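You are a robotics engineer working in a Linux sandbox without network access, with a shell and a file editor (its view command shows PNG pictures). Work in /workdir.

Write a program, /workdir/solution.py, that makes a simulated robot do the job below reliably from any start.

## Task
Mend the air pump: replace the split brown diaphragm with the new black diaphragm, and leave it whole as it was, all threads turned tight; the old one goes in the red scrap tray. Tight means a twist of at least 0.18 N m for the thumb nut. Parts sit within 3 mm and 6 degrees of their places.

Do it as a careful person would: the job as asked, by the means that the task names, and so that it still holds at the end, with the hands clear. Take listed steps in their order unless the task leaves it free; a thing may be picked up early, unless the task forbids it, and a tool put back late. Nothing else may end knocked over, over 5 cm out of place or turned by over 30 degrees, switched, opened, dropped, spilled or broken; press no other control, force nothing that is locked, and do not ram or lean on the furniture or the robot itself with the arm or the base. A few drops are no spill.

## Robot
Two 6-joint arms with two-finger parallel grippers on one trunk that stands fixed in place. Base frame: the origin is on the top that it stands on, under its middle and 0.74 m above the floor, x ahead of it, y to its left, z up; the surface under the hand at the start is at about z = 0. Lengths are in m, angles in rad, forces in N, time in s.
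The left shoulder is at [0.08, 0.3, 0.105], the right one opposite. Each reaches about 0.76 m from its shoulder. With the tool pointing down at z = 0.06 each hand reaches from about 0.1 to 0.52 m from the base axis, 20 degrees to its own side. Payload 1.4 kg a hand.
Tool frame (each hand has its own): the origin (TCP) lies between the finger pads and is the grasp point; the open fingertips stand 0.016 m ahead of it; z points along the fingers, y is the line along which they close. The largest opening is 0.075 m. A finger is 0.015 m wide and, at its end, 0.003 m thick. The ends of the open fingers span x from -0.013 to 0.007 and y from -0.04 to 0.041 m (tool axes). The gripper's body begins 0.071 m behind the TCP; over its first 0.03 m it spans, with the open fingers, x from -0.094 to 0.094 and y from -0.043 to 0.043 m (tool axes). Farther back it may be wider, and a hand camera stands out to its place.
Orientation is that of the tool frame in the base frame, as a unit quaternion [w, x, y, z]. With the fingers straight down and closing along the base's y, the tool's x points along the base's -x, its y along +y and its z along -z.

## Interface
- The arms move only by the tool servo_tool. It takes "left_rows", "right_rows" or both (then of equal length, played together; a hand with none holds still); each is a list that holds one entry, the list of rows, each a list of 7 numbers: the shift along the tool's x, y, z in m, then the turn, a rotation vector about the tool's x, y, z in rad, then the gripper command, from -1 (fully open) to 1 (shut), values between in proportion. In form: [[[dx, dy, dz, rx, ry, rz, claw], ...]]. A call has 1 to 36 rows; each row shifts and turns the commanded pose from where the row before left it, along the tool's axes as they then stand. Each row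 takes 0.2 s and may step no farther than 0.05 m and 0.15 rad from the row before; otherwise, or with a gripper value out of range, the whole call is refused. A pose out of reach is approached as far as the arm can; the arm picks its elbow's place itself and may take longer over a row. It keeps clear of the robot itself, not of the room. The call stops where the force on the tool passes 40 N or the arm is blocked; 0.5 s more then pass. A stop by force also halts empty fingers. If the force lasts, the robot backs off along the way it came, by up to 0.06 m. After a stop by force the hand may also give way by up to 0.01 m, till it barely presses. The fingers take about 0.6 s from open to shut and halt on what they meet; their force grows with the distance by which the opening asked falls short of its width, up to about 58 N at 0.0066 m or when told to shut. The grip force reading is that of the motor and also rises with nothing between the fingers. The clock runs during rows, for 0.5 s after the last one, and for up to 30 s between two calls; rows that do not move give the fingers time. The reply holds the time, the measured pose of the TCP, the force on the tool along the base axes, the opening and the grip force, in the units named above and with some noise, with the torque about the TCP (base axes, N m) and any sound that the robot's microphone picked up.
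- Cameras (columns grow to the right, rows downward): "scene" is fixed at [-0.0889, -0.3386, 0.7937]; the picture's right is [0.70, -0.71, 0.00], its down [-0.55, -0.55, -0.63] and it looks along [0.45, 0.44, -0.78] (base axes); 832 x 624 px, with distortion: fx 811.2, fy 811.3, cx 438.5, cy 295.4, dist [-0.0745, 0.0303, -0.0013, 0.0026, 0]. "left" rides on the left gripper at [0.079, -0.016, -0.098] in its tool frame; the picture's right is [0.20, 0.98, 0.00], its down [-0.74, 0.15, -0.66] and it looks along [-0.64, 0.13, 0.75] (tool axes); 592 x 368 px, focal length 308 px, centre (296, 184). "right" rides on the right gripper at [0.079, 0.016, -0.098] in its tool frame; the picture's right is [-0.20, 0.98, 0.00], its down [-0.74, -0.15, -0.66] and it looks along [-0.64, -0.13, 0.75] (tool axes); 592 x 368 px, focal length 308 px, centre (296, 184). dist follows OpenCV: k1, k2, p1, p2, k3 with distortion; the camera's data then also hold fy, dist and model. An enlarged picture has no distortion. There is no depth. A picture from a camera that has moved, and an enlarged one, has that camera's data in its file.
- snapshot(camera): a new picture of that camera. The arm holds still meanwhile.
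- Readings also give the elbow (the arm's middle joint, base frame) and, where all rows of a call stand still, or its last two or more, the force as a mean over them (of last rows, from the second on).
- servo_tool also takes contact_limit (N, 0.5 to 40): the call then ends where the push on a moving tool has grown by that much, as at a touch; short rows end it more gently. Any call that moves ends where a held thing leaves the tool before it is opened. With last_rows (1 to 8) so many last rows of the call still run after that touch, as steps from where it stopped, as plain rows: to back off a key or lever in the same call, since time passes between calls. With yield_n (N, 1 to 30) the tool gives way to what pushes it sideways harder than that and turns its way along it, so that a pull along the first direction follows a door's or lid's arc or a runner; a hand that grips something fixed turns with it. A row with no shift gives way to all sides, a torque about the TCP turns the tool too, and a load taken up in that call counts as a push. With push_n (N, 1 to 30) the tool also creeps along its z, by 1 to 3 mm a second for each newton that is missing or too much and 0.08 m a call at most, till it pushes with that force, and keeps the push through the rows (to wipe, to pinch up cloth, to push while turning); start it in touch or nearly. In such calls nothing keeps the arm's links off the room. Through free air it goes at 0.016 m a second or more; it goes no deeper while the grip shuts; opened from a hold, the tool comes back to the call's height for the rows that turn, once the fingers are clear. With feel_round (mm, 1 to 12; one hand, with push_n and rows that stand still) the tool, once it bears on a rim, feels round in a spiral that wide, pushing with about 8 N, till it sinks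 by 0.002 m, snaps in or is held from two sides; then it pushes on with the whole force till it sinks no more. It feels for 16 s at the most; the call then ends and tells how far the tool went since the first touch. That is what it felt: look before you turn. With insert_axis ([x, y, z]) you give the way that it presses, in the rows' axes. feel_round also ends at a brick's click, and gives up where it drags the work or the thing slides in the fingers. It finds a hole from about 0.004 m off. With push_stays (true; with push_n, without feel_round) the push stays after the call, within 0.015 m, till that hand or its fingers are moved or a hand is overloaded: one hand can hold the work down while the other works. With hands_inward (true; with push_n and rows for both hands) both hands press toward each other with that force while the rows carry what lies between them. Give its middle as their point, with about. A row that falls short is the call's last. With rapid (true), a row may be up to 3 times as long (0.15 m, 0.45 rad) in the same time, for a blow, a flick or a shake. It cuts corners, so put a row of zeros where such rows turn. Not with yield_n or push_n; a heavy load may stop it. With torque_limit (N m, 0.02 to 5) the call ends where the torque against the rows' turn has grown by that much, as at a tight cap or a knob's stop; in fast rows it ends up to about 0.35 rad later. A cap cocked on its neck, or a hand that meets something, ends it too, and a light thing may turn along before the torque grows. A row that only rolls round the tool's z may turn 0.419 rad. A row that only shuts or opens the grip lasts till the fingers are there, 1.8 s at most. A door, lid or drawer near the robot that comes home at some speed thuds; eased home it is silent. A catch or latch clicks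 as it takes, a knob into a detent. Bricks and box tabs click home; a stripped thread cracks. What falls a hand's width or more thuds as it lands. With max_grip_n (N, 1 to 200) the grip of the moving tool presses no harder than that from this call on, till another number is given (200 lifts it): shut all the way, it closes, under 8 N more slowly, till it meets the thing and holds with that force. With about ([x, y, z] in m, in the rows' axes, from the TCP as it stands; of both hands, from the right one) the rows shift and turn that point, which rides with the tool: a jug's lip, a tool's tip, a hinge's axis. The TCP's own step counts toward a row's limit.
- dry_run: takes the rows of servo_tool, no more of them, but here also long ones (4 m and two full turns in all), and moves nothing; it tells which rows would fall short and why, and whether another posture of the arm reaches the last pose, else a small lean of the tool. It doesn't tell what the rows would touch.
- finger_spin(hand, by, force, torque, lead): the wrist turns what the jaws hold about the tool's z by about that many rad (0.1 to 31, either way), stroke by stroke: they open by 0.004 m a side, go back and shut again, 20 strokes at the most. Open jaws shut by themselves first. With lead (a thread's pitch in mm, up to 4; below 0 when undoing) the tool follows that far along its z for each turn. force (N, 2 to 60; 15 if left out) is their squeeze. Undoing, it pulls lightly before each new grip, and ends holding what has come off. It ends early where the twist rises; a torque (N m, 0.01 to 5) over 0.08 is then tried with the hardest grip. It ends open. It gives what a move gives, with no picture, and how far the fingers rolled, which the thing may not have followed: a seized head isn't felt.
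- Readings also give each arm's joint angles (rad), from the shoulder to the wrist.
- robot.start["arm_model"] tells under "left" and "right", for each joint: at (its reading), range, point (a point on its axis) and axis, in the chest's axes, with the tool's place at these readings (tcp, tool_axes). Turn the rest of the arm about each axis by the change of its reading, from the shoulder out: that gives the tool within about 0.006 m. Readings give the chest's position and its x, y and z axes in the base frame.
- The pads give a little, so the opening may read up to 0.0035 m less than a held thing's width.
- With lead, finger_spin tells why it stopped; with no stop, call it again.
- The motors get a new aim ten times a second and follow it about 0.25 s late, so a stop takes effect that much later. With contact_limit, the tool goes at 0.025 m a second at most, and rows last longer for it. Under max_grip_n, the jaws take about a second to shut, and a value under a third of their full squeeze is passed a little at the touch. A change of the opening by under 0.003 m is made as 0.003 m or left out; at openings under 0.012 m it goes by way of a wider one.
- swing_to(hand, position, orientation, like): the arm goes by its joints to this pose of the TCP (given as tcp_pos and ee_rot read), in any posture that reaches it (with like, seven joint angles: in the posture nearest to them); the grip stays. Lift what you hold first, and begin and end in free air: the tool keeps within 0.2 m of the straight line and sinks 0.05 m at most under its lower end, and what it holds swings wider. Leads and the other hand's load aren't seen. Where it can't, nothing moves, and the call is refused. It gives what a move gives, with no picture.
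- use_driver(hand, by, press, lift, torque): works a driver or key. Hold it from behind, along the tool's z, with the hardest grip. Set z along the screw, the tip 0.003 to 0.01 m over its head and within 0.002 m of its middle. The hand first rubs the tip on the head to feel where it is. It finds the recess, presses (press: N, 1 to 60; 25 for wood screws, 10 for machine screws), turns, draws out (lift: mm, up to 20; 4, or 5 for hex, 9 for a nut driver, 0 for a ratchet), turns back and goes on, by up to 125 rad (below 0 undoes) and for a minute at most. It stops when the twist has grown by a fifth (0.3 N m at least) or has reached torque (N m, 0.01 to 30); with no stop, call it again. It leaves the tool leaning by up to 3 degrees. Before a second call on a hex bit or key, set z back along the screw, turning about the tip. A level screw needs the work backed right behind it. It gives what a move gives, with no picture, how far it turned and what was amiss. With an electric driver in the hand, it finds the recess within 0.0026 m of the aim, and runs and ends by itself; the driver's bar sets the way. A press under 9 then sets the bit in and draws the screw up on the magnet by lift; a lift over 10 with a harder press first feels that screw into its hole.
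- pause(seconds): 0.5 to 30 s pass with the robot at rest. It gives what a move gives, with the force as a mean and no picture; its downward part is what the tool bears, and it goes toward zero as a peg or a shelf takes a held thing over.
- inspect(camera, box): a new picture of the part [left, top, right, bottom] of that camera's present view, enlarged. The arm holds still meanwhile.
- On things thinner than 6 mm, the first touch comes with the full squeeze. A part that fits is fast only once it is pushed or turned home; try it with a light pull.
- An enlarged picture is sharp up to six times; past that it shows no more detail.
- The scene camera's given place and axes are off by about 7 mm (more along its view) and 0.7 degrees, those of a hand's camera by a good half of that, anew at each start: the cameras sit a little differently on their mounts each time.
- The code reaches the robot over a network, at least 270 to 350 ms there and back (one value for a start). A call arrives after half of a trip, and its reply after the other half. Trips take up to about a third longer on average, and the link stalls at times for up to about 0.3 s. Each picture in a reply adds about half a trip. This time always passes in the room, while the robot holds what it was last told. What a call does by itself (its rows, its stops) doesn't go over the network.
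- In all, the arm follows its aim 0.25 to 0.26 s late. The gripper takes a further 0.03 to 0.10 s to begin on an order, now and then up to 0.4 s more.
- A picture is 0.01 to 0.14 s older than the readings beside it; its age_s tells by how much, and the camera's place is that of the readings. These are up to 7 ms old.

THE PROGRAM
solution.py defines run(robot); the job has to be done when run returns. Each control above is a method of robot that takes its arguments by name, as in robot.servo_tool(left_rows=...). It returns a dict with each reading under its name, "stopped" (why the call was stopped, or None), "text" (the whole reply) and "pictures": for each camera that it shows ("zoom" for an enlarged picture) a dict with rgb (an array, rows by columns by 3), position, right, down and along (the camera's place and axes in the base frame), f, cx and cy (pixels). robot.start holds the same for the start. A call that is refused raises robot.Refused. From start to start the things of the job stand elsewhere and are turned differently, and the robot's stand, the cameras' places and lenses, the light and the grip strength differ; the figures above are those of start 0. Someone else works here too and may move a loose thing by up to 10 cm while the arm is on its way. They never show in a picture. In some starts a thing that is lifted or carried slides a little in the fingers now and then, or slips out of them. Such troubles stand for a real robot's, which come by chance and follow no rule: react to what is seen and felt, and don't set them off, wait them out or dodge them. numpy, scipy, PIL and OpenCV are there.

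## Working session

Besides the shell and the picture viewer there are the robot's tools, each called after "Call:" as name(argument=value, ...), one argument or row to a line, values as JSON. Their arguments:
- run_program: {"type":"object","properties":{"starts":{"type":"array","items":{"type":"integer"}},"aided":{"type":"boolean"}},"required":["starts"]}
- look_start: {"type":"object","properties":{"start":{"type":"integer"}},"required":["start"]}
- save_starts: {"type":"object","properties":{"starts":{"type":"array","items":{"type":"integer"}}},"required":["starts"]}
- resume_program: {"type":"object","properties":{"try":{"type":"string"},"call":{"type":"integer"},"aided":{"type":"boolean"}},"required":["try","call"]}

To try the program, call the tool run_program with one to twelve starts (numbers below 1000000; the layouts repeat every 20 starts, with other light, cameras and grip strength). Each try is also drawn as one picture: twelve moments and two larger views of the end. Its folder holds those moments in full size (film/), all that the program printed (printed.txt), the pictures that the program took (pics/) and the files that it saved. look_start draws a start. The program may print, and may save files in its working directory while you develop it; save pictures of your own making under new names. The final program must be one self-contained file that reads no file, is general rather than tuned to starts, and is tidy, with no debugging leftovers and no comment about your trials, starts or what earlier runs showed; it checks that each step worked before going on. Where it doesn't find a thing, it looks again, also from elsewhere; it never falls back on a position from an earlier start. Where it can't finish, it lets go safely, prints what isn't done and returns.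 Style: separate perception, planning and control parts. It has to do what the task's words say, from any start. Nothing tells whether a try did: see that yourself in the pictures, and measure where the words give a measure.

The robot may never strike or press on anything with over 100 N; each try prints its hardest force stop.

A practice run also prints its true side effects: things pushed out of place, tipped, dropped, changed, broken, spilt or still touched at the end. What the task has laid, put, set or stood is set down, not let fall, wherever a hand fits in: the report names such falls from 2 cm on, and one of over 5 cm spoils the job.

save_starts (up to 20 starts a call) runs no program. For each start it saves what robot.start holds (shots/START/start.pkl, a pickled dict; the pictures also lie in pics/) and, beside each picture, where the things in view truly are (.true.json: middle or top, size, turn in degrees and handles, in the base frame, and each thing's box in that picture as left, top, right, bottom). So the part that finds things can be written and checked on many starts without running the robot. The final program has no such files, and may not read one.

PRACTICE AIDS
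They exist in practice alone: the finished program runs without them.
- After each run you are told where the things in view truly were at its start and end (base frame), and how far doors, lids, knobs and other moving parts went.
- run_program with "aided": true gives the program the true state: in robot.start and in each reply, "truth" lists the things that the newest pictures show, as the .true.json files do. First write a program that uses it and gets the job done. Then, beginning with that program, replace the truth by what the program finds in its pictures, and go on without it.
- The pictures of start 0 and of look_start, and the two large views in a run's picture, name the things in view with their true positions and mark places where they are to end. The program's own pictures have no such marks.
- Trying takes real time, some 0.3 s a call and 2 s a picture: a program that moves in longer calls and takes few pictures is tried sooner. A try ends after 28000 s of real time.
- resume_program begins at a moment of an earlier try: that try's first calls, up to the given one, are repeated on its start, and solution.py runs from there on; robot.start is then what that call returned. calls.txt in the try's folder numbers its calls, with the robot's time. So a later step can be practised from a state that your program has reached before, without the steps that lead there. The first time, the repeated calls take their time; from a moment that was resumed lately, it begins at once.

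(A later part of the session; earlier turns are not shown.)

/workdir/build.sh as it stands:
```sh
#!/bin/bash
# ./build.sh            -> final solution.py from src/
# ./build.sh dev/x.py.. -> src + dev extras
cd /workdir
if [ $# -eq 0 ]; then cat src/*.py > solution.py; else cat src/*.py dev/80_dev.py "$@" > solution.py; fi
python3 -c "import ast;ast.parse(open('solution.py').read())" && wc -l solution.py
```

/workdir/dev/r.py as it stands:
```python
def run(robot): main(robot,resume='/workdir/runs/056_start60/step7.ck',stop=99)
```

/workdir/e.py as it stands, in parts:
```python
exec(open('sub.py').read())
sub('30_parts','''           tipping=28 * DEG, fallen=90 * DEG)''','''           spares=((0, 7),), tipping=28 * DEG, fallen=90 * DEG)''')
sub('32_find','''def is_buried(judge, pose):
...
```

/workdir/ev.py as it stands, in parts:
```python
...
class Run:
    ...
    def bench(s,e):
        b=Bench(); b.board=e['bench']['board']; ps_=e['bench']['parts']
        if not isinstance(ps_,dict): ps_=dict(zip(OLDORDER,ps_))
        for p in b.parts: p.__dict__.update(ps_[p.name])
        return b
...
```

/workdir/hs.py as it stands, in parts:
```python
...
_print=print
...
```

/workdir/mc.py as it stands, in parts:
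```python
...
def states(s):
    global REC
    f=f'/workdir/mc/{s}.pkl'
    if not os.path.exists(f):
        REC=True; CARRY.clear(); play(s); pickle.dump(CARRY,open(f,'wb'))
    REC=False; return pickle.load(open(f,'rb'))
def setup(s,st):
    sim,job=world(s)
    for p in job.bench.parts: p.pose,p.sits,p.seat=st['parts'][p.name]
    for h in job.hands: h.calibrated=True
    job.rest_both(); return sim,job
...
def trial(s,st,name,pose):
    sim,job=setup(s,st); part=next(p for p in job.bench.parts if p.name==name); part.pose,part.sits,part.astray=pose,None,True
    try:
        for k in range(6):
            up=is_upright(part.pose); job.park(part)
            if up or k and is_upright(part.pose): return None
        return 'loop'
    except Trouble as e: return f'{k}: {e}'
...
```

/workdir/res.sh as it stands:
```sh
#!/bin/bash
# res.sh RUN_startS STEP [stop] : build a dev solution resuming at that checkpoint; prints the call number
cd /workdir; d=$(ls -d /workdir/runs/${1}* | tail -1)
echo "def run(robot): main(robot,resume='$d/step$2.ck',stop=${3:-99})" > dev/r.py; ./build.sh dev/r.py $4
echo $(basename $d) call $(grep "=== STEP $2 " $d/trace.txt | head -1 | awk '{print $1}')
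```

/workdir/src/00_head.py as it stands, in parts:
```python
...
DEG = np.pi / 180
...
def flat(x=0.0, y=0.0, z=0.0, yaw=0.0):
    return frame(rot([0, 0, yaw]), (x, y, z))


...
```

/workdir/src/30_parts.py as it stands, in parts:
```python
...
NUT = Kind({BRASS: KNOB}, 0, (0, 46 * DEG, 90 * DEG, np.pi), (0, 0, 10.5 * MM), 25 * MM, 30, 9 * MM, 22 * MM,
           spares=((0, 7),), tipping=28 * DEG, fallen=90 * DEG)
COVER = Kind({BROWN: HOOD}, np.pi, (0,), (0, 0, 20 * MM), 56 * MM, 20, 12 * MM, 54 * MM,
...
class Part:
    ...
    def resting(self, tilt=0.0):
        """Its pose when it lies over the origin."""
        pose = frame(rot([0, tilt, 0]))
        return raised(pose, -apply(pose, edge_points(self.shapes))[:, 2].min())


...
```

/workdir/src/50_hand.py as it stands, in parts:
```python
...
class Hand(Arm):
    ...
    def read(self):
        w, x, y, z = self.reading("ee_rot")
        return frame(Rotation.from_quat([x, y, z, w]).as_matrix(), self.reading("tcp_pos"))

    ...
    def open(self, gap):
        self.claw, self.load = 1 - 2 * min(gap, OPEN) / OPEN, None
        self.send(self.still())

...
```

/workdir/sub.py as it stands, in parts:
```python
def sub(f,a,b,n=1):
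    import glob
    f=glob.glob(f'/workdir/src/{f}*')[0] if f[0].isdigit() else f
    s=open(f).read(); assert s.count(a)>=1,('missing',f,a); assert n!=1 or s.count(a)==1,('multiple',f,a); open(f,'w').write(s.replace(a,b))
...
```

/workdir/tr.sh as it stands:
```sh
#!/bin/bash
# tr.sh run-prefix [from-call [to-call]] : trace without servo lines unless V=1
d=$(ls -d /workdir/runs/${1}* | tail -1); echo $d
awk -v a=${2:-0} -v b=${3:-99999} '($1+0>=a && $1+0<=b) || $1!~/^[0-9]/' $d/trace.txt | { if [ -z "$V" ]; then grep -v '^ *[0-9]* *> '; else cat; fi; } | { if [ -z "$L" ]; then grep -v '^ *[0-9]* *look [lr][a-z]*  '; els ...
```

```bash
cd /workdir && cat runs/058_start60/printed.txt | tail -5; ./tr.sh 058_start60 | grep -v leads | cut -c1-200 | tail -120
```

```text
 212 held thumb nut 1 gap25.0 [1.3 0. 2.] L0.89 S0.60 n57 [-0.1 -0.1 -0. -0.2] | slip L0.89 S0.62 n57 [-0. -0.1 0.1 -0.5]
 212 reach_for left -> reach c23.1 (299.5,277.0,27.4) y-119.6 t117.4 tool[61.1 -50. -0.5] 
 212 set_down left reach c23.1 (299.5,277.0,27.4) y-119.6 t117.4 tool[61.1 -50. -0.5] 0.025
 214 held thumb nut 1 gap25.0 [1.3 0. 2.] L0.76 S0.73 n68 [0. 0. 0.1 -0.1] | slip L0.76 S0.70 n65 [0. 0. 0.2 -0.3]
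 220 examine thumb nut 1 [307. 298. 21.]
 226 search thumb nut 1 -> L0.88 S0.47 n267 v1.00 (310.3,298.1,25.0) y-180.0 t180.0 [1.7s]
 226 === STEP 9 stand the thumb nut 1 in a free place | real 502s cpu 50s sim 497s
 226 park thumb nut 1
 227 plan thumb nut 1 -> transfer left c23.9 reach c0.6 (310.3,298.1,25.0) y-105.0 t180.0 tool[75. 12. 0.] [12.1s]
 227 pick thumb nut 1 transfer left c23.9 reach c0.6 (310.3,298.1,25.0) y-105.0 t180.0 tool[75. 12. 0.]
 227 approach left thumb nut 1 (310.8,299.9,26.8) y-105.0 t168.0
 229 confirm thumb nut 1 L0.84 S0.61 n57 v1.00 (310.3,298.0,25.0) y180.0 t180.0 d [-0. -0.1 -0.]
 231 confirm thumb nut 1 L0.88 S0.66 n72 v1.00 (310.3,297.9,25.0) y180.0 t180.0 d [0. -0.1 -0.]
 233 confirm thumb nut 1 L0.87 S0.67 n86 v1.00 (310.3,297.8,25.0) y180.0 t180.0 d [0. -0.1 -0.]
 237 held thumb nut 1 gap24.6 [0.7 -0. 2.1] L0.89 S0.61 n56 [-0.1 0. -0.4 0.2] | slip L0.89 S0.58 n53 [-0. 0. 0.2 -0.6]
 237 reach_for left -> reach c23.3 (299.5,277.0,27.5) y-119.6 t118.1 tool[60.1 -50. 0.2] 
 237 set_down left reach c23.3 (299.5,277.0,27.5) y-119.6 t118.1 tool[60.1 -50. 0.2] 0.025
 239 held thumb nut 1 gap24.6 [0.7 -0. 2.1] L0.79 S0.71 n67 [-0.1 -0.2 -0.1 0.1] | slip L0.77 S0.68 n62 [-0. -0.1 0. -0.2]
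 245 examine thumb nut 1 [306. 295. 21.]
 251 search thumb nut 1 -> L0.87 S0.51 n281 v1.00 (310.1,295.2,25.0) y-180.0 t180.0 [1.7s]
 251 === STEP 10 stand the thumb nut 1 in a free place | real 582s cpu 74s sim 560s
 251 park thumb nut 1
 252 plan thumb nut 1 -> transfer left c23.9 reach c0.6 (310.1,295.2,25.0) y-90.0 t180.0 tool[90. 12. 0.] [13.0s]
 252 pick thumb nut 1 transfer left c23.9 reach c0.6 (310.1,295.2,25.0) y-90.0 t180.0 tool[90. 12. 0.]
 252 approach left thumb nut 1 (310.1,297.0,26.8) y-90.0 t168.0
 254 confirm thumb nut 1 L0.84 S0.72 n67 v1.00 (310.3,294.5,25.0) y-180.0 t180.0 d [0.2 -0.7 -0.]
 256 confirm thumb nut 1 L0.89 S0.67 n75 v1.00 (310.3,294.7,25.0) y180.0 t180.0 d [-0.1 0.2 -0.]
 258 confirm thumb nut 1 L0.89 S0.69 n87 v1.00 (310.1,295.0,25.0) y180.0 t180.0 d [-0.1 0.3 -0.]
 263 held thumb nut 1 gap24.6 [-0.1 -0. 1.8] L0.90 S0.60 n55 [-0.1 -0.1 0.4 0.] | slip L0.89 S0.60 n55 [-0. 0.1 0.9 -0.4]
 263 reach_for left -> reach c23.2 (299.5,277.0,27.4) y-119.6 t117.8 tool[60.1 -50. 0.3] 
 263 set_down left reach c23.2 (299.5,277.0,27.4) y-119.6 t117.8 tool[60.1 -50. 0.3] 0.025
 265 held thumb nut 1 gap24.6 [-0.1 -0. 1.8] L0.76 S0.78 n70 [0.1 0.1 0.5 0.5] | slip L0.76 S0.71 n65 [0. 0.2 0.9 0.]
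 271 examine thumb nut 1 [307. 294. 21.]
 277 search thumb nut 1 -> L0.87 S0.49 n271 v1.00 (310.5,293.6,25.0) y-180.0 t180.0 [1.5s]
 277 === STEP 11 stand the thumb nut 1 in a free place | real 667s cpu 97s sim 624s
 277 park thumb nut 1
 278 plan thumb nut 1 -> transfer left c23.8 reach c0.6 (310.5,293.6,25.0) y-135.0 t180.0 tool[45. 12. -0.] [11.6s]
 278 pick thumb nut 1 transfer left c23.8 reach c0.6 (310.5,293.6,25.0) y-135.0 t180.0 tool[45. 12. -0.]
 278 approach left thumb nut 1 (311.8,294.9,26.8) y-135.0 t168.0
 280 confirm thumb nut 1 L0.84 S0.72 n66 v1.00 (310.4,293.5,25.0) y180.0 t180.0 d [-0.1 -0.1 -0.]
 282 confirm thumb nut 1 L0.87 S0.80 n89 v1.00 (310.4,293.6,25.0) y180.0 t180.0 d [0. 0. -0.]
 284 confirm thumb nut 1 L0.87 S0.68 n86 v1.00 (310.3,293.4,25.0) y180.0 t180.0 d [-0.1 -0.2 -0.]
 289 held thumb nut 1 gap25.0 [0.8 -0. 2.3] L0.87 S0.61 n57 [-0.1 0. -0.2 0.2] | slip L0.87 S0.57 n52 [-0. 0.1 -0. 0.1]
 289 reach_for left -> reach c23.2 (299.5,277.0,27.4) y-119.6 t117.7 tool[60.7 -50. -0.4] 
 289 set_down left reach c23.2 (299.5,277.0,27.4) y-119.6 t117.7 tool[60.7 -50. -0.4] 0.025
 291 held thumb nut 1 gap25.0 [0.8 -0. 2.3] L0.78 S0.75 n69 [0.1 -0. 0.3 0.1] | slip L0.78 S0.72 n66 [0. 0. 0.5 -0.2]
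 297 examine thumb nut 1 [305. 297. 21.]
 303 search thumb nut 1 -> L0.88 S0.55 n308 v1.00 (308.6,297.0,25.0) y-180.0 t180.0 [1.5s]
 303 === STEP 12 stand the thumb nut 1 in a free place | real 746s cpu 118s sim 687s
 303 park thumb nut 1
 304 plan thumb nut 1 -> transfer left c23.9 reach c0.6 (308.6,297.0,25.0) y-105.0 t180.0 tool[75. 12. 0.] [11.4s]
 304 pick thumb nut 1 transfer left c23.9 reach c0.6 (308.6,297.0,25.0) y-105.0 t180.0 tool[75. 12. 0.]
 304 approach left thumb nut 1 (309.1,298.9,26.8) y-105.0 t168.0
 306 confirm thumb nut 1 L0.82 S0.63 n59 v1.00 (308.7,296.3,25.0) y-180.0 t180.0 d [0.1 -0.7 -0.]
 308 confirm thumb nut 1 L0.86 S0.66 n73 v1.00 (308.6,296.3,25.0) y180.0 t180.0 d [-0.1 -0. -0.]
 310 confirm thumb nut 1 L0.88 S0.69 n88 v1.00 (308.6,296.7,25.0) y180.0 t180.0 d [0.1 0.4 -0.]
 315 held thumb nut 1 gap24.6 [1.1 0.1 2.] L0.89 S0.57 n52 [-0.1 -0. -0.1 0.1] | slip L0.89 S0.49 n45 [-0. -0.2 0.5 -0.5]
 315 reach_for left -> reach c23.2 (299.5,277.0,27.4) y-119.6 t117.9 tool[60.9 -50. -0.] 
 315 set_down left reach c23.2 (299.5,277.0,27.4) y-119.6 t117.9 tool[60.9 -50. -0.] 0.025
 317 held thumb nut 1 gap24.6 [1.1 0.1 2.] L0.78 S0.77 n71 [0.1 0.1 0.3 -0.] | slip L0.78 S0.77 n71 [0. 0.1 0.4 -0.1]
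 323 examine thumb nut 1 [306. 295. 21.]
 329 search thumb nut 1 -> L0.88 S0.53 n294 v1.00 (309.3,295.3,25.0) y-180.0 t180.0 [1.6s]
 329 === STEP 13 stand the thumb nut 1 in a free place | real 827s cpu 140s sim 748s
 329 park thumb nut 1
 330 plan thumb nut 1 -> transfer left c23.9 reach c0.6 (309.3,295.3,25.0) y-90.0 t180.0 tool[90. 12. 0.] [11.9s]
 330 pick thumb nut 1 transfer left c23.9 reach c0.6 (309.3,295.3,25.0) y-90.0 t180.0 tool[90. 12. 0.]
 330 approach left thumb nut 1 (309.3,297.1,26.8) y-90.0 t168.0
 332 confirm thumb nut 1 L0.87 S0.68 n63 v1.00 (309.6,294.9,25.0) y180.0 t180.0 d [0.2 -0.4 -0.]
 334 confirm thumb nut 1 L0.88 S0.71 n79 v1.00 (309.5,294.9,25.0) y180.0 t180.0 d [-0.1 0.1 -0.]
 336 confirm thumb nut 1 L0.89 S0.76 n96 v1.00 (309.4,295.0,25.0) y180.0 t180.0 d [-0. 0.1 -0.]
 340 held thumb nut 1 gap24.6 [1.5 0. 2.2] L0.89 S0.58 n54 [-0.1 -0. -0.1 -0.] | slip L0.89 S0.60 n55 [-0. -0. 0.3 -0.6]
 340 reach_for left -> reach c23.3 (299.5,277.0,27.5) y-119.6 t118.0 tool[61.2 -50. -0.4] 
 340 set_down left reach c23.3 (299.5,277.0,27.5) y-119.6 t118.0 tool[61.2 -50. -0.4] 0.025
 342 held thumb nut 1 gap24.6 [1.5 0. 2.2] L0.77 S0.74 n67 [0.1 0.1 0.1 0.] | slip L0.77 S0.73 n66 [0. 0.1 0.1 0.1]
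 348 examine thumb nut 1 [308. 295. 21.]
 354 search thumb nut 1 -> L0.87 S0.49 n270 v1.00 (312.0,295.4,25.0) y-180.0 t180.0 [1.6s]
 354 === STEP 14 stand the thumb nut 1 in a free place | real 910s cpu 162s sim 810s
 354 park thumb nut 1
 355 plan thumb nut 1 -> transfer left c23.9 reach c0.6 (312.0,295.4,25.0) y-105.0 t180.0 tool[75. 12. 0.] [12.0s]
 355 pick thumb nut 1 transfer left c23.9 reach c0.6 (312.0,295.4,25.0) y-105.0 t180.0 tool[75. 12. 0.]
 355 approach left thumb nut 1 (312.4,297.2,26.8) y-105.0 t168.0
 357 confirm thumb nut 1 L0.84 S0.58 n54 v1.00 (312.0,294.9,25.0) y180.0 t180.0 d [0. -0.5 -0.]
 359 confirm thumb nut 1 L0.88 S0.74 n81 v1.00 (312.0,295.3,25.0) y180.0 t180.0 d [0. 0.4 -0.]
 361 confirm thumb nut 1 L0.87 S0.75 n93 v1.00 (312.1,295.2,25.0) y180.0 t180.0 d [0.1 -0.1 -0.]
 365 held thumb nut 1 gap25.0 [1.1 -0. 2.6] L0.89 S0.66 n61 [-0.1 0. 0.3 0.1] | slip L0.90 S0.60 n56 [-0. 0.1 0.8 -0.7]
 365 reach_for left -> reach c23.3 (299.5,277.0,27.5) y-119.6 t118.1 tool[60.7 -50. -0.4] 
 365 set_down left reach c23.3 (299.5,277.0,27.5) y-119.6 t118.1 tool[60.7 -50. -0.4] 0.025
 367 held thumb nut 1 gap25.0 [1.1 -0. 2.6] L0.77 S0.76 n72 [0.1 0.1 0.6 0.] | slip L0.76 S0.75 n71 [0. 0.1 0.8 -0.1]
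 373 examine thumb nut 1 [307. 297. 21.]
 379 search thumb nut 1 -> L0.88 S0.48 n269 v1.00 (310.3,297.0,25.0) y-180.0 t180.0 [1.5s]
 379 === STEP 15 stand the thumb nut 1 in a free place | real 990s cpu 184s sim 874s
 379 park thumb nut 1
 380 plan thumb nut 1 -> transfer left c23.9 reach c0.6 (310.3,297.0,25.0) y-105.0 t180.0 tool[75. 12. -0.] [11.8s]
 380 pick thumb nut 1 transfer left c23.9 reach c0.6 (310.3,297.0,25.0) y-105.0 t180.0 tool[75. 12. -0.]
 380 approach left thumb nut 1 (310.8,298.8,26.8) y-105.0 t168.0
 382 confirm thumb nut 1 L0.84 S0.60 n56 v1.00 (310.3,296.4,25.0) y-180.0 t180.0 d [0. -0.6 -0.]
 384 confirm thumb nut 1 L0.87 S0.70 n77 v1.00 (310.3,296.6,25.0) y180.0 t180.0 d [-0.1 0.2 -0.]
 386 confirm thumb nut 1 L0.88 S0.68 n85 v1.00 (310.3,296.6,25.0) y180.0 t180.0 d [0. 0. -0.]
 389 !!! Trouble: the thumb nut 1 has slipped out of the left hand.
 389 === STEP 16 find the thumb nut 1 | real 1026s cpu 197s sim 902s
 389 make_safe 
 392 examine thumb nut 1 [306. 297. 21.]
 398 search thumb nut 1 -> L0.71 S0.57 n282 v1.00 (309.3,296.2,25.0) y180.0 t180.0 [1.4s]
 398 === STEP 17 stand the thumb nut 1 in a free place | real 1054s cpu 204s sim 926s
 398 park thumb nut 1
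 399 plan thumb nut 1 -> transfer left c24.0 reach c0.7 (309.3,296.2,25.0) y-165.0 t180.0 tool[15. 12. -0.] [11.4s]
 399 pick thumb nut 1 transfer left c24.0 reach c0.7 (309.3,296.2,25.0) y-165.0 t180.0 tool[15. 12. -0.]
 399 approach left thumb nut 1 (311.1,296.7,26.8) y-165.0 t168.0
 402 confirm thumb nut 1 L0.82 S0.70 n65 v1.00 (308.8,295.8,25.0) y180.0 t180.0 d [-0.4 -0.5 0.]
 404 confirm thumb nut 1 L0.87 S0.67 n74 v1.00 (308.8,295.8,25.0) y180.0 t180.0 d [-0. 0. -0.]
 406 confirm thumb nut 1 L0.87 S0.64 n81 v1.00 (309.1,296.0,25.0) y180.0 t180.0 d [0.3 0.2 -0.]
 410 held thumb nut 1 gap24.6 [0.7 0. 1.9] L0.90 S0.64 n59 [0. 0.1 0.8 0.2] | slip L0.90 S0.61 n57 [-0. 0. 1.3 -0.4]
 410 reach_for left -> reach c23.2 (299.5,277.0,27.4) y-119.6 t117.8 tool[60.5 -50. -0.] 
 410 set_down left reach c23.2 (299.5,277.0,27.4) y-119.6 t117.8 tool[60.5 -50. -0.] 0.025
 411 !!! Trouble: the thumb nut 1 has slipped out of the left hand.
 411 === STEP 18 find the thumb nut 1 | real 1095s cpu 218s sim 958s
 411 make_safe 
 413 examine thumb nut 1 [311. 292. 21.]
 419 search thumb nut 1 -> L0.87 S0.54 n279 v1.00 (314.4,290.1,25.0) y180.0 t180.0 [1.5s]
 420 === END UNDONE stand the thumb nut 1 in a free place real 1122s cpu 225s sim 984s
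```

```bash
cd /workdir; cat mc.py; cat sub.py; sed -n 1,60p ev.py
```

```text
# python3 mc.py seed n_per_state layouts... [part=substr]: random drops, can the planner recover?
import sys; ARG=sys.argv[1:]; sys.argv=['x']
exec(open('/workdir/hs.py').read())
import copy as _c
only=[a[5:] for a in ARG if a.startswith('part=')]; ARG=[a for a in ARG if '=' not in a]
rng=np.random.default_rng(int(ARG[0])); N=int(ARG[1]); CARRY=[]
def grab(job):
    b=job.bench
    return dict(parts={p.name:(p.pose,p.sits,p.seat) for p in b.parts})
def rec(s,h,r,*a):
    if REC: CARRY.append((grab(s),h.load.name,h.load.pose[:3,3].copy(),r.pose[:3,3].copy(),yaw_of(h.load.pose)))
wrapm(Handling,'set_down',rec); wrapm(Handling,'engage',lambda s,h,p,r:rec(s,h,r))
def states(s):
    global REC
    f=f'/workdir/mc/{s}.pkl'
    if not os.path.exists(f):
        REC=True; CARRY.clear(); play(s); pickle.dump(CARRY,open(f,'wb'))
    REC=False; return pickle.load(open(f,'rb'))
def setup(s,st):
    sim,job=world(s)
    for p in job.bench.parts: p.pose,p.sits,p.seat=st['parts'][p.name]
    for h in job.hands: h.calibrated=True
    job.rest_both(); return sim,job
def drop(job,part,a,b,yaw):
    bench=job.bench
    for _ in range(300):
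        sd=.035 if not part.period else .012
        xy=(a+(b-a)*rng.uniform())[:2]+rng.normal(0,sd,2)
        tilt=rng.choice({'t':[0,0,46*DEG,90*DEG,np.pi,np.pi],'n':[0,90*DEG,131*DEG],'o':[0,90*DEG,131*DEG]}.get(part.name[0],[0]))
        y=rng.uniform(0,6.28) if not part.period else yaw+rng.normal(0,.5)
        pose=flat(*xy,0,y)@part.resting(tilt); pts=apply(pose,edge_points(part.shapes,3*MM)); lv=bench.levels(pts,part)
        if np.ptp(lv)<1*MM and xy[0]>.14: return raised(pose,lv.max())
def trial(s,st,name,pose):
    sim,job=setup(s,st); part=next(p for p in job.bench.parts if p.name==name); part.pose,part.sits,part.astray=pose,None,True
    try:
        for k in range(6):
            up=is_upright(part.pose); job.park(part)
            if up or k and is_upright(part.pose): return None
        return 'loop'
    except Trouble as e: return f'{k}: {e}'
if ARG[2:]:
  os.makedirs('/workdir/mc',exist_ok=True); tally=Counter(); fails=[]
  for s in map(int,ARG[2:]):
    for st,name,a,b,yaw in states(s):
        if only and only[0] not in name: continue
        for _ in range(N):
            sim,job=setup(s,st); part=next(p for p in job.bench.parts if p.name==name); pose=drop(job,part,a,b,yaw)
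            if pose is None: continue
            part.pose=pose; gap=cKDTree(edge_points(job.bench.others(part),3*MM)[:,:2]).query(apply(pose,edge_points(part.shapes,3*MM))[:,:2])[0].min()
            r=trial(s,st,name,pose); key=name.split()[0]+f'{tilt_of(pose)/DEG:.0f}'; tally[key,'n']+=1; tally[key,'f']+=bool(r)
            if r: _print(s,name,ps(pose),f'gap {gap*1e3:.0f}',r[:70],flush=True); fails.append((s,st,name,pose))
  _print({k:f"{tally[k,'f']}/{tally[k,'n']}" for k in sorted({k for k,_ in tally})}); pickle.dump(fails,open(f'/workdir/mc/fails{ARG[0]}.pkl','wb'))
def sub(f,a,b,n=1):
    import glob
    f=glob.glob(f'/workdir/src/{f}*')[0] if f[0].isdigit() else f
    s=open(f).read(); assert s.count(a)>=1,('missing',f,a); assert n!=1 or s.count(a)==1,('multiple',f,a); open(f,'w').write(s.replace(a,b))
def cut(f,a,b,new):
    import glob
    f=glob.glob(f'/workdir/src/{f}*')[0]; s=open(f).read(); i=s.index(a); j=s.index(b,i) if b else len(s); open(f,'w').write(s[:i]+new+s[j:])
import os; os.environ['OMP_NUM_THREADS']='1'
import glob,pickle,json,sys,time
_cwd=os.getcwd(); os.makedirs('/tmp/ev',exist_ok=True); os.chdir('/tmp/ev')
exec(open('/workdir/off.py').read()); os.chdir(_cwd)
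globals().update(RAW)
OLDORDER=['thumb nut 1','thumb nut 2','cover','lever','old diaphragm','new diaphragm','scrap tray','pump']
class Run:
    def __init__(s,prefix):
        s.dir=sorted(glob.glob(f'/workdir/runs/{prefix}*'))[-1]; s.events=[]
        with open(s.dir+'/events.pkl','rb') as f:
            while True:
                try: s.events.append(pickle.load(f))
                except EOFError: break
        s.pics=[]
        for j in sorted(glob.glob(s.dir+'/pics/*.json')):
            if j.endswith('true.json'): continue
            d=json.load(open(j)); s.pics.append((j[:-4]+'png',d))
        s.key=np.array([np.r_[d['position'],np.array(d['along'])*.1,d['f']*1e-4] for _,d in s.pics])
        s.calls=[l.split()[-1] for l in open(s.dir+'/calls.txt')]
    def file(s,m):
        k=np.r_[m['given'][:3,3],m['given'][:3,2]*.1,m['f']*1e-4]; d=norm(s.key-k,axis=1); c=np.nonzero(d<d.min()+2e-6)[0]
        if len(c)>1:
            idx=sum(x in('snapshot','inspect') for x in s.calls[:m['n']])+2; c=[c[np.abs(c-idx).argmin()]]
        return s.pics[c[0]]
    def view(s,m):
        f,d=s.file(m); d=dict(d,rgb=cv2.imread(f)[:,:,::-1]); v=View(d); v.pose=m['pose'].copy(); v.grey=m['grey']; v.covered=cv2.imdecode(m['covered'],0); v.n=m['n']; v.file=f
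        v.mount=m['mount'] if 'mount' in m else np.eye(4) if m['tool'] is None else inv(m['tool'])@v.pose
        return v
    def bench(s,e):
        b=Bench(); b.board=e['bench']['board']; ps_=e['bench']['parts']
        if not isinstance(ps_,dict): ps_=dict(zip(OLDORDER,ps_))
        for p in b.parts: p.__dict__.update(ps_[p.name])
        return b
    def get(s,n,kind=None,part=None):
        e=next(e for e in s.events if e.get('n',e['views'][-1]['n'])>=n and kind in(None,e['kind']) and (part is None or part in e['part'])); return s.open(e)
    def open(s,e):
        b=s.bench(e) if e['bench'] else Bench(); return [s.view(m) for m in e['views']],next(p for p in b.parts if p.name==e['part']),b,e
def label(im,t): cv2.putText(im,t,(4,16),0,.55,(0,0,0),3); cv2.putText(im,t,(4,16),0,.55,(255,255,255),1); return im
def gim(a,sc=1): return cv2.resize(cv2.cvtColor(np.clip(a*255,0,255).astype(np.uint8),cv2.COLOR_GRAY2BGR),None,fx=sc,fy=sc)
TN={'new diaphragm':'new black diaphragm','old diaphragm':'split brown diaphragm','cover':'air pump cover','lever':'magnet arm','pump':'air pump chassis','scrap tray':'red scrap tray'}
def crop(im,c,h=100):
    x,y=np.array(c).astype(int); x=np.clip(x,-h,im.shape[1]+h); y=np.clip(y,-h,im.shape[0]+h); im=cv2.copyMakeBorder(im,h*3,h*3,h*3,h*3,0); return im[y+2*h:y+4*h,x+2*h:x+4*h].copy()
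ROBOT=None
```

```bash
cd /workdir && cat hs.py; ./tr.sh 058_start60 | grep -v leads | cut -c1-200 | head -40
```

```text
# offline kinematic harness: python3 hs.py [-v] layouts...   (vision stubbed, belief == truth)
import os; os.environ['OMP_NUM_THREADS']='1'
import glob,pickle,json,sys,time,traceback,types
exec(''.join(open(f).read() for f in sorted(glob.glob('/workdir/src/*.py'))))
np.set_printoptions(precision=2,suppress=True,linewidth=200)
V='-v' in sys.argv
def things(s):
    d={}
    for k in (s%20+40,s%20+20,s):
      for c in('left','right','scene'):
        for t in json.load(open(f'/workdir/shots/{k}/pics/000_{c}.true.json'))['things']: d[t['name']]=t
    return d
def ypr(T): return np.round(Rotation.from_matrix(T[:3,:3]@np.diag([-1.,1,-1])).as_euler('ZYX',degrees=True)).astype(int)
def ps(T): return f"({T[0,3]*1e3:.0f},{T[1,3]*1e3:.0f},{T[2,3]*1e3:.0f})y{yaw_of(T)/DEG:.0f}t{tilt_of(T)/DEG:.0f}"
class Sim:
    class Refused(Exception): pass
    def __init__(s,start):
        s.start=start; s.state={k:v for k,v in start.items() if k!='pictures'}; s.n=0; s.log=[]; s.job=None; s.near=9; s.pulling=False
    def note(s,*a):
        s.log.append(' '.join(map(str,a)))
        if V: _print(s.n,*a)
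    def dry_run(s,**k): return dict(text='ok')
    def servo_tool(s,**k):
        s.n+=1; side='left' if 'left_rows' in k else 'right'; h=s.job.hands[side=='right']; rows=k[side+'_rows'][0]
        T=h.read if h.aim is None else None; text=''
        if 'rapid' not in k: assert all(norm(r[:3])<=.05 and norm(r[3:6])<=.15 for r in rows)
        if h.aim is None:
            for r in rows:
                T=T@frame(rot(r[3:6]),r[:3]); room=h.kinematics.inverse(T)[1]
                if room<-.09: s.note('!short',side,ps(T),round(room,2)); break
            x,y,z,w=Rotation.from_matrix(T[:3,:3]).as_quat(); s.state[side+'_ee_rot']=[w,x,y,z]; s.state[side+'_tcp_pos']=list(T[:3,3])
        else: text='heard: pop snap'
        g=rows[-1][6]; gap=.0375*(1-g)
        if g==1:
            b=s.job.bench
            for p in b.parts[2:]:
                if p is h.load or not p.lost and norm(apply(inv(h.pose)@b.pose_of(p),p.kind.pinch)[1:]-[0,.009])<.016 and abs(apply(inv(h.pose)@b.pose_of(p),p.kind.pinch)[0])<(.07 if p.period else .015) and not(p.sits is not None and b.pump.closed and p in(b.lever,b.old,b.new)): gap=p.kind.width
        s.state[side+'_finger_gap']=gap; s.state[side+'_wrist_torque']=[0,0,.5 if h.aim is not None else 0]
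        return dict(s.state,stopped=None,text=text)
def fakeview(h):
    v=types.SimpleNamespace(tool=h.pose,pose=h.pose@h.mount); v.eye=v.pose[:3,3]
    if h.load: h.load.pose=h.pose@h.grasp
    h.robot.n+=1; return v
Hand.look=lambda h,b:fakeview(h); Hand.close_up=lambda h,v,p:v; Hand.picture=fakeview
def _cal(s,h):
    s.use(h); s.travel(h,survey_poses(h)[0],.02); h.calibrated=True
Station.calibrate=_cal
class Sighting:
    def __init__(s,judge,guess,*a): s.pose=guess; s.good=True; s.score=1; s.found=50
def search(views,part,bench): return Sighting(None,part.pose)
sight_again=search
def leads(view,part,bench): return [(1,apply(part.pose,part.kind.pinch))]
def sight_seated(views,part,bench): return Sighting(None,bench.pump.pose@part.sits)
def sight_held(views,part,tool,*a): return Sighting(None,tool)
def sight_stud(views,nut,bench): return nut.seat
def pump_stays_down(*a): return True
def intruder(*a): return None
class Likeness:
    def __init__(s,views,*a): s.views=views
    def __call__(s,pose): return 1,np.ones(1)
def _unscrew(s,nut):
    nut.sits=raised(nut.seat,THREAD)
    for hand,plan in islice(s.strokes(nut,False),1):
        s.robot.note('strokes',hand.side,round((plan.high-plan.low)/DEG),'lean',round(np.arccos(-plan.grasp[2,2])/DEG))
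        s.grip(hand,nut,30); hand.turn(s.bench.pose_of(nut)[:3,3],plan.high-plan.low); s.lift_nut(hand,nut)
Job.unscrew=_unscrew
def _fit(s,nut):
    if nut.sits is None: s.start_nut(nut)
    for hand,plan in islice(s.strokes(nut,True),1):
        s.grip(hand,nut,30); hand.turn(s.bench.pose_of(nut)[:3,3],plan.low-plan.high); hand.open(.041); hand.move(raised(hand.pose,.025)); nut.sits=nut.seat; s.tests_stood[nut]+=1
Job.fit_nut=_fit; Handling.feel_height=lambda *a:None
def wrapm(cls,name,before=None,after=None):
    f=getattr(cls,name)
    def g(s,*a,**k):
        if before: before(s,*a)
        r=f(s,*a,**k)
        if after: after(s,*a)
        return r
    setattr(cls,name,g)
wrapm(Handling,'pick',lambda s,p,plan:s.robot.note('pick',p.name,plan.arm.side[0],ps(plan.pick.pose),ypr(plan.pick.tool)))
def settle(s,p):
    if not p.period and p.pose is not None and not is_upright(p.pose):
        t=tilt_of(p.pose); yaw=np.arctan2(p.pose[1,2],p.pose[0,2]); lv=s.bench.levels(p.pose[None,:3,3],p)[0]
        p.pose=flat(*p.pose[:2,3],lv,yaw)@p.resting(0 if t<(55 if p.kind is not NUT else 35)*DEG else 131*DEG if t>105*DEG else np.pi/2)
wrapm(Handling,'set_down',lambda s,h,r,rise:s.robot.note('down',h.load.name,ps(r.pose),ypr(r.tool)))
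wrapm(Station,'forget',settle)
wrapm(Handling,'engage',lambda s,h,p,r:s.robot.note('engage',p.name,h.side[0],ypr(r.tool)))
wrapm(Job,'hold_down',lambda s,h:s.robot.note('hold',h.arm.side[0],h.spot*1e3,ypr(h.tool)))
wrapm(Job,'do',lambda s,step:V and _print('==',step.name))
_print=print
def print(*a,**k):
    SIM.note('!',*a)
def world(s):
    global SIM
    d=things(s); SIM=sim=Sim(pickle.load(open(f'/workdir/shots/{s}/start.pkl','rb'))); job=sim.job=Job(sim)
    b=d['grey project board']; bench=job.bench; bench.board=flat(*b['centre'][:2],0,b['yaw']*DEG); c=d['air pump chassis']; bench.pump.pose=flat(*c['centre'][:2],.009,c['yaw']*DEG)
    t=d.get('red scrap tray'); bench.tray.pose=flat(*t['centre'][:2],.009,t['yaw']*DEG) if t else bench.board@flat(.215,-.06,.009)
    n=d.get('new black diaphragm')
    if n:
        tl=n['tilt']*DEG; bench.new.pose=flat(*n['centre'][:2],.009 if tl==0 else 0,{5:np.pi,6:np.pi,13:-176*DEG,11:-167*DEG}.get(s%20,n['yaw']*DEG))@bench.new.resting(tl)
    else: bench.new.pose=bench.board@flat(-.2,-.08,.009)
    for p in bench.parts: p.lost=False
    return sim,job
def play(s,prepare=None):
    sim,job=world(s); t=time.time()
    if prepare: prepare(job)
    job.work(); undone=job.steps(); job.finish(); bad=[l for l in sim.log if l[0]=='!']
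    _print(s,'FAIL '+undone[0].name if undone else 'ok',f'{time.time()-t:.0f}s picks',sum(l.startswith('pick') for l in sim.log),f'{len(bad)} {bad[:2]}' if bad else '',flush=True)
    return sim,job
if sys.argv[0].endswith('hs.py'):
    for s in [int(a) for a in sys.argv[1:] if a!='-v']: play(s)
/workdir/runs/058_start60
 170 === STEP 7 stand the thumb nut 1 in a free place | real 335s cpu 1s sim 0s
 170 park thumb nut 1
 171 plan thumb nut 1 -> transfer left c23.8 reach c0.6 (331.3,212.1,25.0) y-90.0 t180.0 tool[90. 12. 0.] [17.5s]
 171 pick thumb nut 1 transfer left c23.8 reach c0.6 (331.3,212.1,25.0) y-90.0 t180.0 tool[90. 12. 0.]
 171 approach left thumb nut 1 (331.3,214.0,26.8) y-90.0 t168.0
 175 confirm thumb nut 1 L0.85 S0.68 n63 v1.00 (331.4,211.3,25.0) y180.0 t180.0 d [0.1 -0.8 -0.]
 179 confirm thumb nut 1 L0.88 S0.66 n72 v1.00 (331.5,211.1,25.0) y180.0 t180.0 d [0.1 -0.2 -0.]
 182 confirm thumb nut 1 L0.88 S0.64 n82 v1.00 (331.3,211.3,25.0) y180.0 t180.0 d [-0.1 0.1 -0.]
 187 held thumb nut 1 gap25.0 [0.7 -0. 2.2] L0.88 S0.64 n58 [0. 0.2 0.4 -0.3] | slip L0.88 S0.66 n61 [0. 0.2 0.5 -0.7]
 187 reach_for left -> reach c23.2 (299.5,277.0,27.4) y-119.6 t117.8 tool[60.4 -50. -0.1] 
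 187 set_down left reach c23.2 (299.5,277.0,27.4) y-119.6 t117.8 tool[60.4 -50. -0.1] 0.025
 189 held thumb nut 1 gap25.0 [0.7 -0. 2.2] L0.75 S0.66 n60 [-0. -0. 0. 0.] | slip L0.75 S0.73 n66 [-0. 0. 0.2 -0.2]
 195 examine thumb nut 1 [305. 295. 21.]
 201 search thumb nut 1 -> L0.88 S0.57 n315 v1.00 (308.8,295.2,25.0) y-180.0 t180.0 [1.5s]
 201 === STEP 8 stand the thumb nut 1 in a free place | real 433s cpu 29s sim 434s
 201 park thumb nut 1
 202 plan thumb nut 1 -> transfer left c23.9 reach c0.6 (308.8,295.2,25.0) y-90.0 t180.0 tool[90. 12. 0.] [11.4s]
 202 pick thumb nut 1 transfer left c23.9 reach c0.6 (308.8,295.2,25.0) y-90.0 t180.0 tool[90. 12. 0.]
 202 approach left thumb nut 1 (308.8,297.1,26.8) y-90.0 t168.0
 204 confirm thumb nut 1 L0.86 S0.67 n62 v1.00 (309.0,294.6,25.0) y180.0 t180.0 d [0.2 -0.6 -0.]
 206 confirm thumb nut 1 L0.88 S0.67 n75 v1.00 (308.9,294.7,25.0) y180.0 t180.0 d [-0.1 0.1 -0.]
 208 confirm thumb nut 1 L0.89 S0.72 n91 v1.00 (308.9,294.9,25.0) y180.0 t180.0 d [0. 0.2 -0.]
 212 held thumb nut 1 gap25.0 [1.3 0. 2.] L0.89 S0.60 n57 [-0.1 -0.1 -0. -0.2] | slip L0.89 S0.62 n57 [-0. -0.1 0.1 -0.5]
 212 reach_for left -> reach c23.1 (299.5,277.0,27.4) y-119.6 t117.4 tool[61.1 -50. -0.5] 
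 212 set_down left reach c23.1 (299.5,277.0,27.4) y-119.6 t117.4 tool[61.1 -50. -0.5] 0.025
 214 held thumb nut 1 gap25.0 [1.3 0. 2.] L0.76 S0.73 n68 [0. 0. 0.1 -0.1] | slip L0.76 S0.70 n65 [0. 0. 0.2 -0.3]
 220 examine thumb nut 1 [307. 298. 21.]
 226 search thumb nut 1 -> L0.88 S0.47 n267 v1.00 (310.3,298.1,25.0) y-180.0 t180.0 [1.7s]
 226 === STEP 9 stand the thumb nut 1 in a free place | real 502s cpu 50s sim 497s
 226 park thumb nut 1
 227 plan thumb nut 1 -> transfer left c23.9 reach c0.6 (310.3,298.1,25.0) y-105.0 t180.0 tool[75. 12. 0.] [12.1s]
 227 pick thumb nut 1 transfer left c23.9 reach c0.6 (310.3,298.1,25.0) y-105.0 t180.0 tool[75. 12. 0.]
 227 approach left thumb nut 1 (310.8,299.9,26.8) y-105.0 t168.0
 229 confirm thumb nut 1 L0.84 S0.61 n57 v1.00 (310.3,298.0,25.0) y180.0 t180.0 d [-0. -0.1 -0.]
 231 confirm thumb nut 1 L0.88 S0.66 n72 v1.00 (310.3,297.9,25.0) y180.0 t180.0 d [0. -0.1 -0.]
 233 confirm thumb nut 1 L0.87 S0.67 n86 v1.00 (310.3,297.8,25.0) y180.0 t180.0 d [0. -0.1 -0.]
 237 held thumb nut 1 gap24.6 [0.7 -0. 2.1] L0.89 S0.61 n56 [-0.1 0. -0.4 0.2] | slip L0.89 S0.58 n53 [-0. 0. 0.2 -0.6]
 237 reach_for left -> reach c23.3 (299.5,277.0,27.5) y-119.6 t118.1 tool[60.1 -50. 0.2] 
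 237 set_down left reach c23.3 (299.5,277.0,27.5) y-119.6 t118.1 tool[60.1 -50. 0.2] 0.025
```

```bash
cd /workdir && python3 - <<'E'
from sub import sub
sub('30_parts','spares=((0, 7),), tipping=28','spares=((0, 4), (0, 7)), tipping=28')
sub('hs.py',"p.resting(0 if t<(55 if p.kind is not NUT else 35)*DEG else 131*DEG if t>105*DEG else np.pi/2)",
 "p.resting(DEG*((0 if t<29*DEG else 46 if t<70*DEG else 90 if t<110*DEG else 180) if p.kind is NUT else (0 if t<55*DEG else 131 if t>105*DEG else 90)))")
E
cat > t130.py <<'E'
import sys; sys.argv=['x','0','1']
exec(open('/workdir/mc.py').read())
V=True
for s in (0,7):
  for st,name,a,b,yaw in states(s)[:1]:
    for tilt in (180,90,46):
        sim,job=setup(s,st); part=next(p for p in job.bench.parts if p.name==name)
        pose=flat(*(a+(b-a)*.8)[:2],.009,1.)@part.resting(tilt*DEG); t=time.time()
        _print('--',s,name,tilt); _print(trial(s,st,name,pose),f'{time.time()-t:.0f}s')
E
python3 t130.py
```

```text
-- 0 thumb nut 1 180
2 pick thumb nut 1 l (336,221,25)y-93t180 [87 35  0]
13 down thumb nut 1 (311,274,23)y-122t95 [ 58 -50   0]
26 pick thumb nut 1 l (311,274,21)y-18t90 [58 35  0]
36 down thumb nut 1 (338,243,10)y-62t5 [-62 -50   0]
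None 30s
-- 0 thumb nut 1 90
2 pick thumb nut 1 l (336,221,21)y-19t90 [57 35  0]
13 down thumb nut 1 (338,243,10)y-62t5 [-62 -50   0]
20 pick thumb nut 1 l (338,243,10)y-47t5 [-47   5   1]
30 down thumb nut 1 (338,243,9)y-92t0 [-92   0   0]
None 2s
-- 0 thumb nut 1 46
2 pick thumb nut 1 l (336,221,14)y57t46 [57 20  0]
13 down thumb nut 1 (338,243,9)y-92t0 [-92 -26   0]
20 pick thumb nut 1 l (338,243,9)y-92t0 [-92   0   0]
30 down thumb nut 1 (338,243,9)y-92t0 [-92   0   0]
None 2s
-- 7 thumb nut 1 180
2 pick thumb nut 1 l (330,160,25)y177t180 [ -3 -50   0]
13 down thumb nut 1 (319,175,23)y-121t95 [59 35  0]
27 pick thumb nut 1 l (319,175,21)y163t90 [-121   35    0]
37 down thumb nut 1 (347,204,10)y-61t5 [-61 -50   0]
None 24s
-- 7 thumb nut 1 90
2 pick thumb nut 1 l (330,160,21)y-19t90 [57 35  0]
13 down thumb nut 1 (347,204,10)y-61t5 [-61 -50   0]
20 pick thumb nut 1 l (347,204,10)y-16t5 [-16   4   4]
30 down thumb nut 1 (319,175,9)y-1t0 [-1  0  0]
None 2s
-- 7 thumb nut 1 46
2 pick thumb nut 1 l (330,160,14)y57t46 [57 30  0]
13 down thumb nut 1 (319,175,9)y-61t0 [-61 -16   0]
20 pick thumb nut 1 l (319,175,9)y-1t0 [-1  0  0]
30 down thumb nut 1 (319,175,9)y-1t0 [-1  0  0]
None 2s
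```

```bash
cd /workdir && ./res.sh 056_start60 7
```

```text
2724 solution.py
056_start60 call 170
```

Call:
resume_program(
  try="056_start60",
  call=170,
  aided=true,
)

```text
start 60: the program ran to its end; ended at 1557 s after 686 calls; force stops 0; side effects: none; picture: runs/059_start60/film.png
truly, at the start (base frame, m): air pump chassis middle [0.308, 0.07, 0.043], turned -110.0 degrees; air pump cover middle [0.308, 0.07, 0.049], turned -110.0 degrees; new black diaphragm middle [0.266, 0.217, 0.022], turned -105.0 degrees; thumb nut middle [0.33, 0.132, 0.075], turned -110.0 degrees; thumb nut middle [0.285, 0.008, 0.075], turned -110.0 degrees; scrap top [0.29, -0.181, 0.013], turned -92.0 degrees; red scrap tray middle [0.29, -0.181, 0.02], turned -92.0 degrees; orange towel middle [0.439, 0.519, 0.022], its own corners [[0.529, 0.53, 0.003], [0.446, 0.619, 0.003], [0.355, 0.63, 0.022], [0.358, 0.391, 0.005]], 30% lying open; grey project board middle [0.358, 0.032, 0.005], turned -92.0 degrees; air pump leaflet middle [0.638, 0.029, 0.133], turned -93.0 degrees; cream laundry basket middle [0.59, -0.685, 0.045], turned 90.0 degrees
truly, at the end (base frame, m): air pump chassis middle [0.307, 0.07, 0.043], turned -111.0 degrees; air pump cover middle [0.308, 0.07, 0.049], turned -111.0 degrees; thumb nut middle [0.331, 0.132, 0.075], turned 96.0 degrees; thumb nut middle [0.284, 0.008, 0.075], turned -164.0 degrees; split brown diaphragm middle [0.291, -0.169, 0.026], turned -2.0 degrees; scrap top [0.29, -0.181, 0.013], turned -92.0 degrees; orange towel middle [0.439, 0.519, 0.022], its own corners [[0.529, 0.53, 0.003], [0.446, 0.619, 0.003], [0.355, 0.63, 0.022], [0.358, 0.391, 0.005]], 30% lying open; folded teal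 t-shirt middle [0.179, -0.719, 0.029], turned -89.0 degrees; folded teal t-shirt middle [0.196, -0.714, 0.009], turned -91.0 degrees; red scrap tray middle [0.29, -0.181, 0.02], turned -92.0 degrees
```

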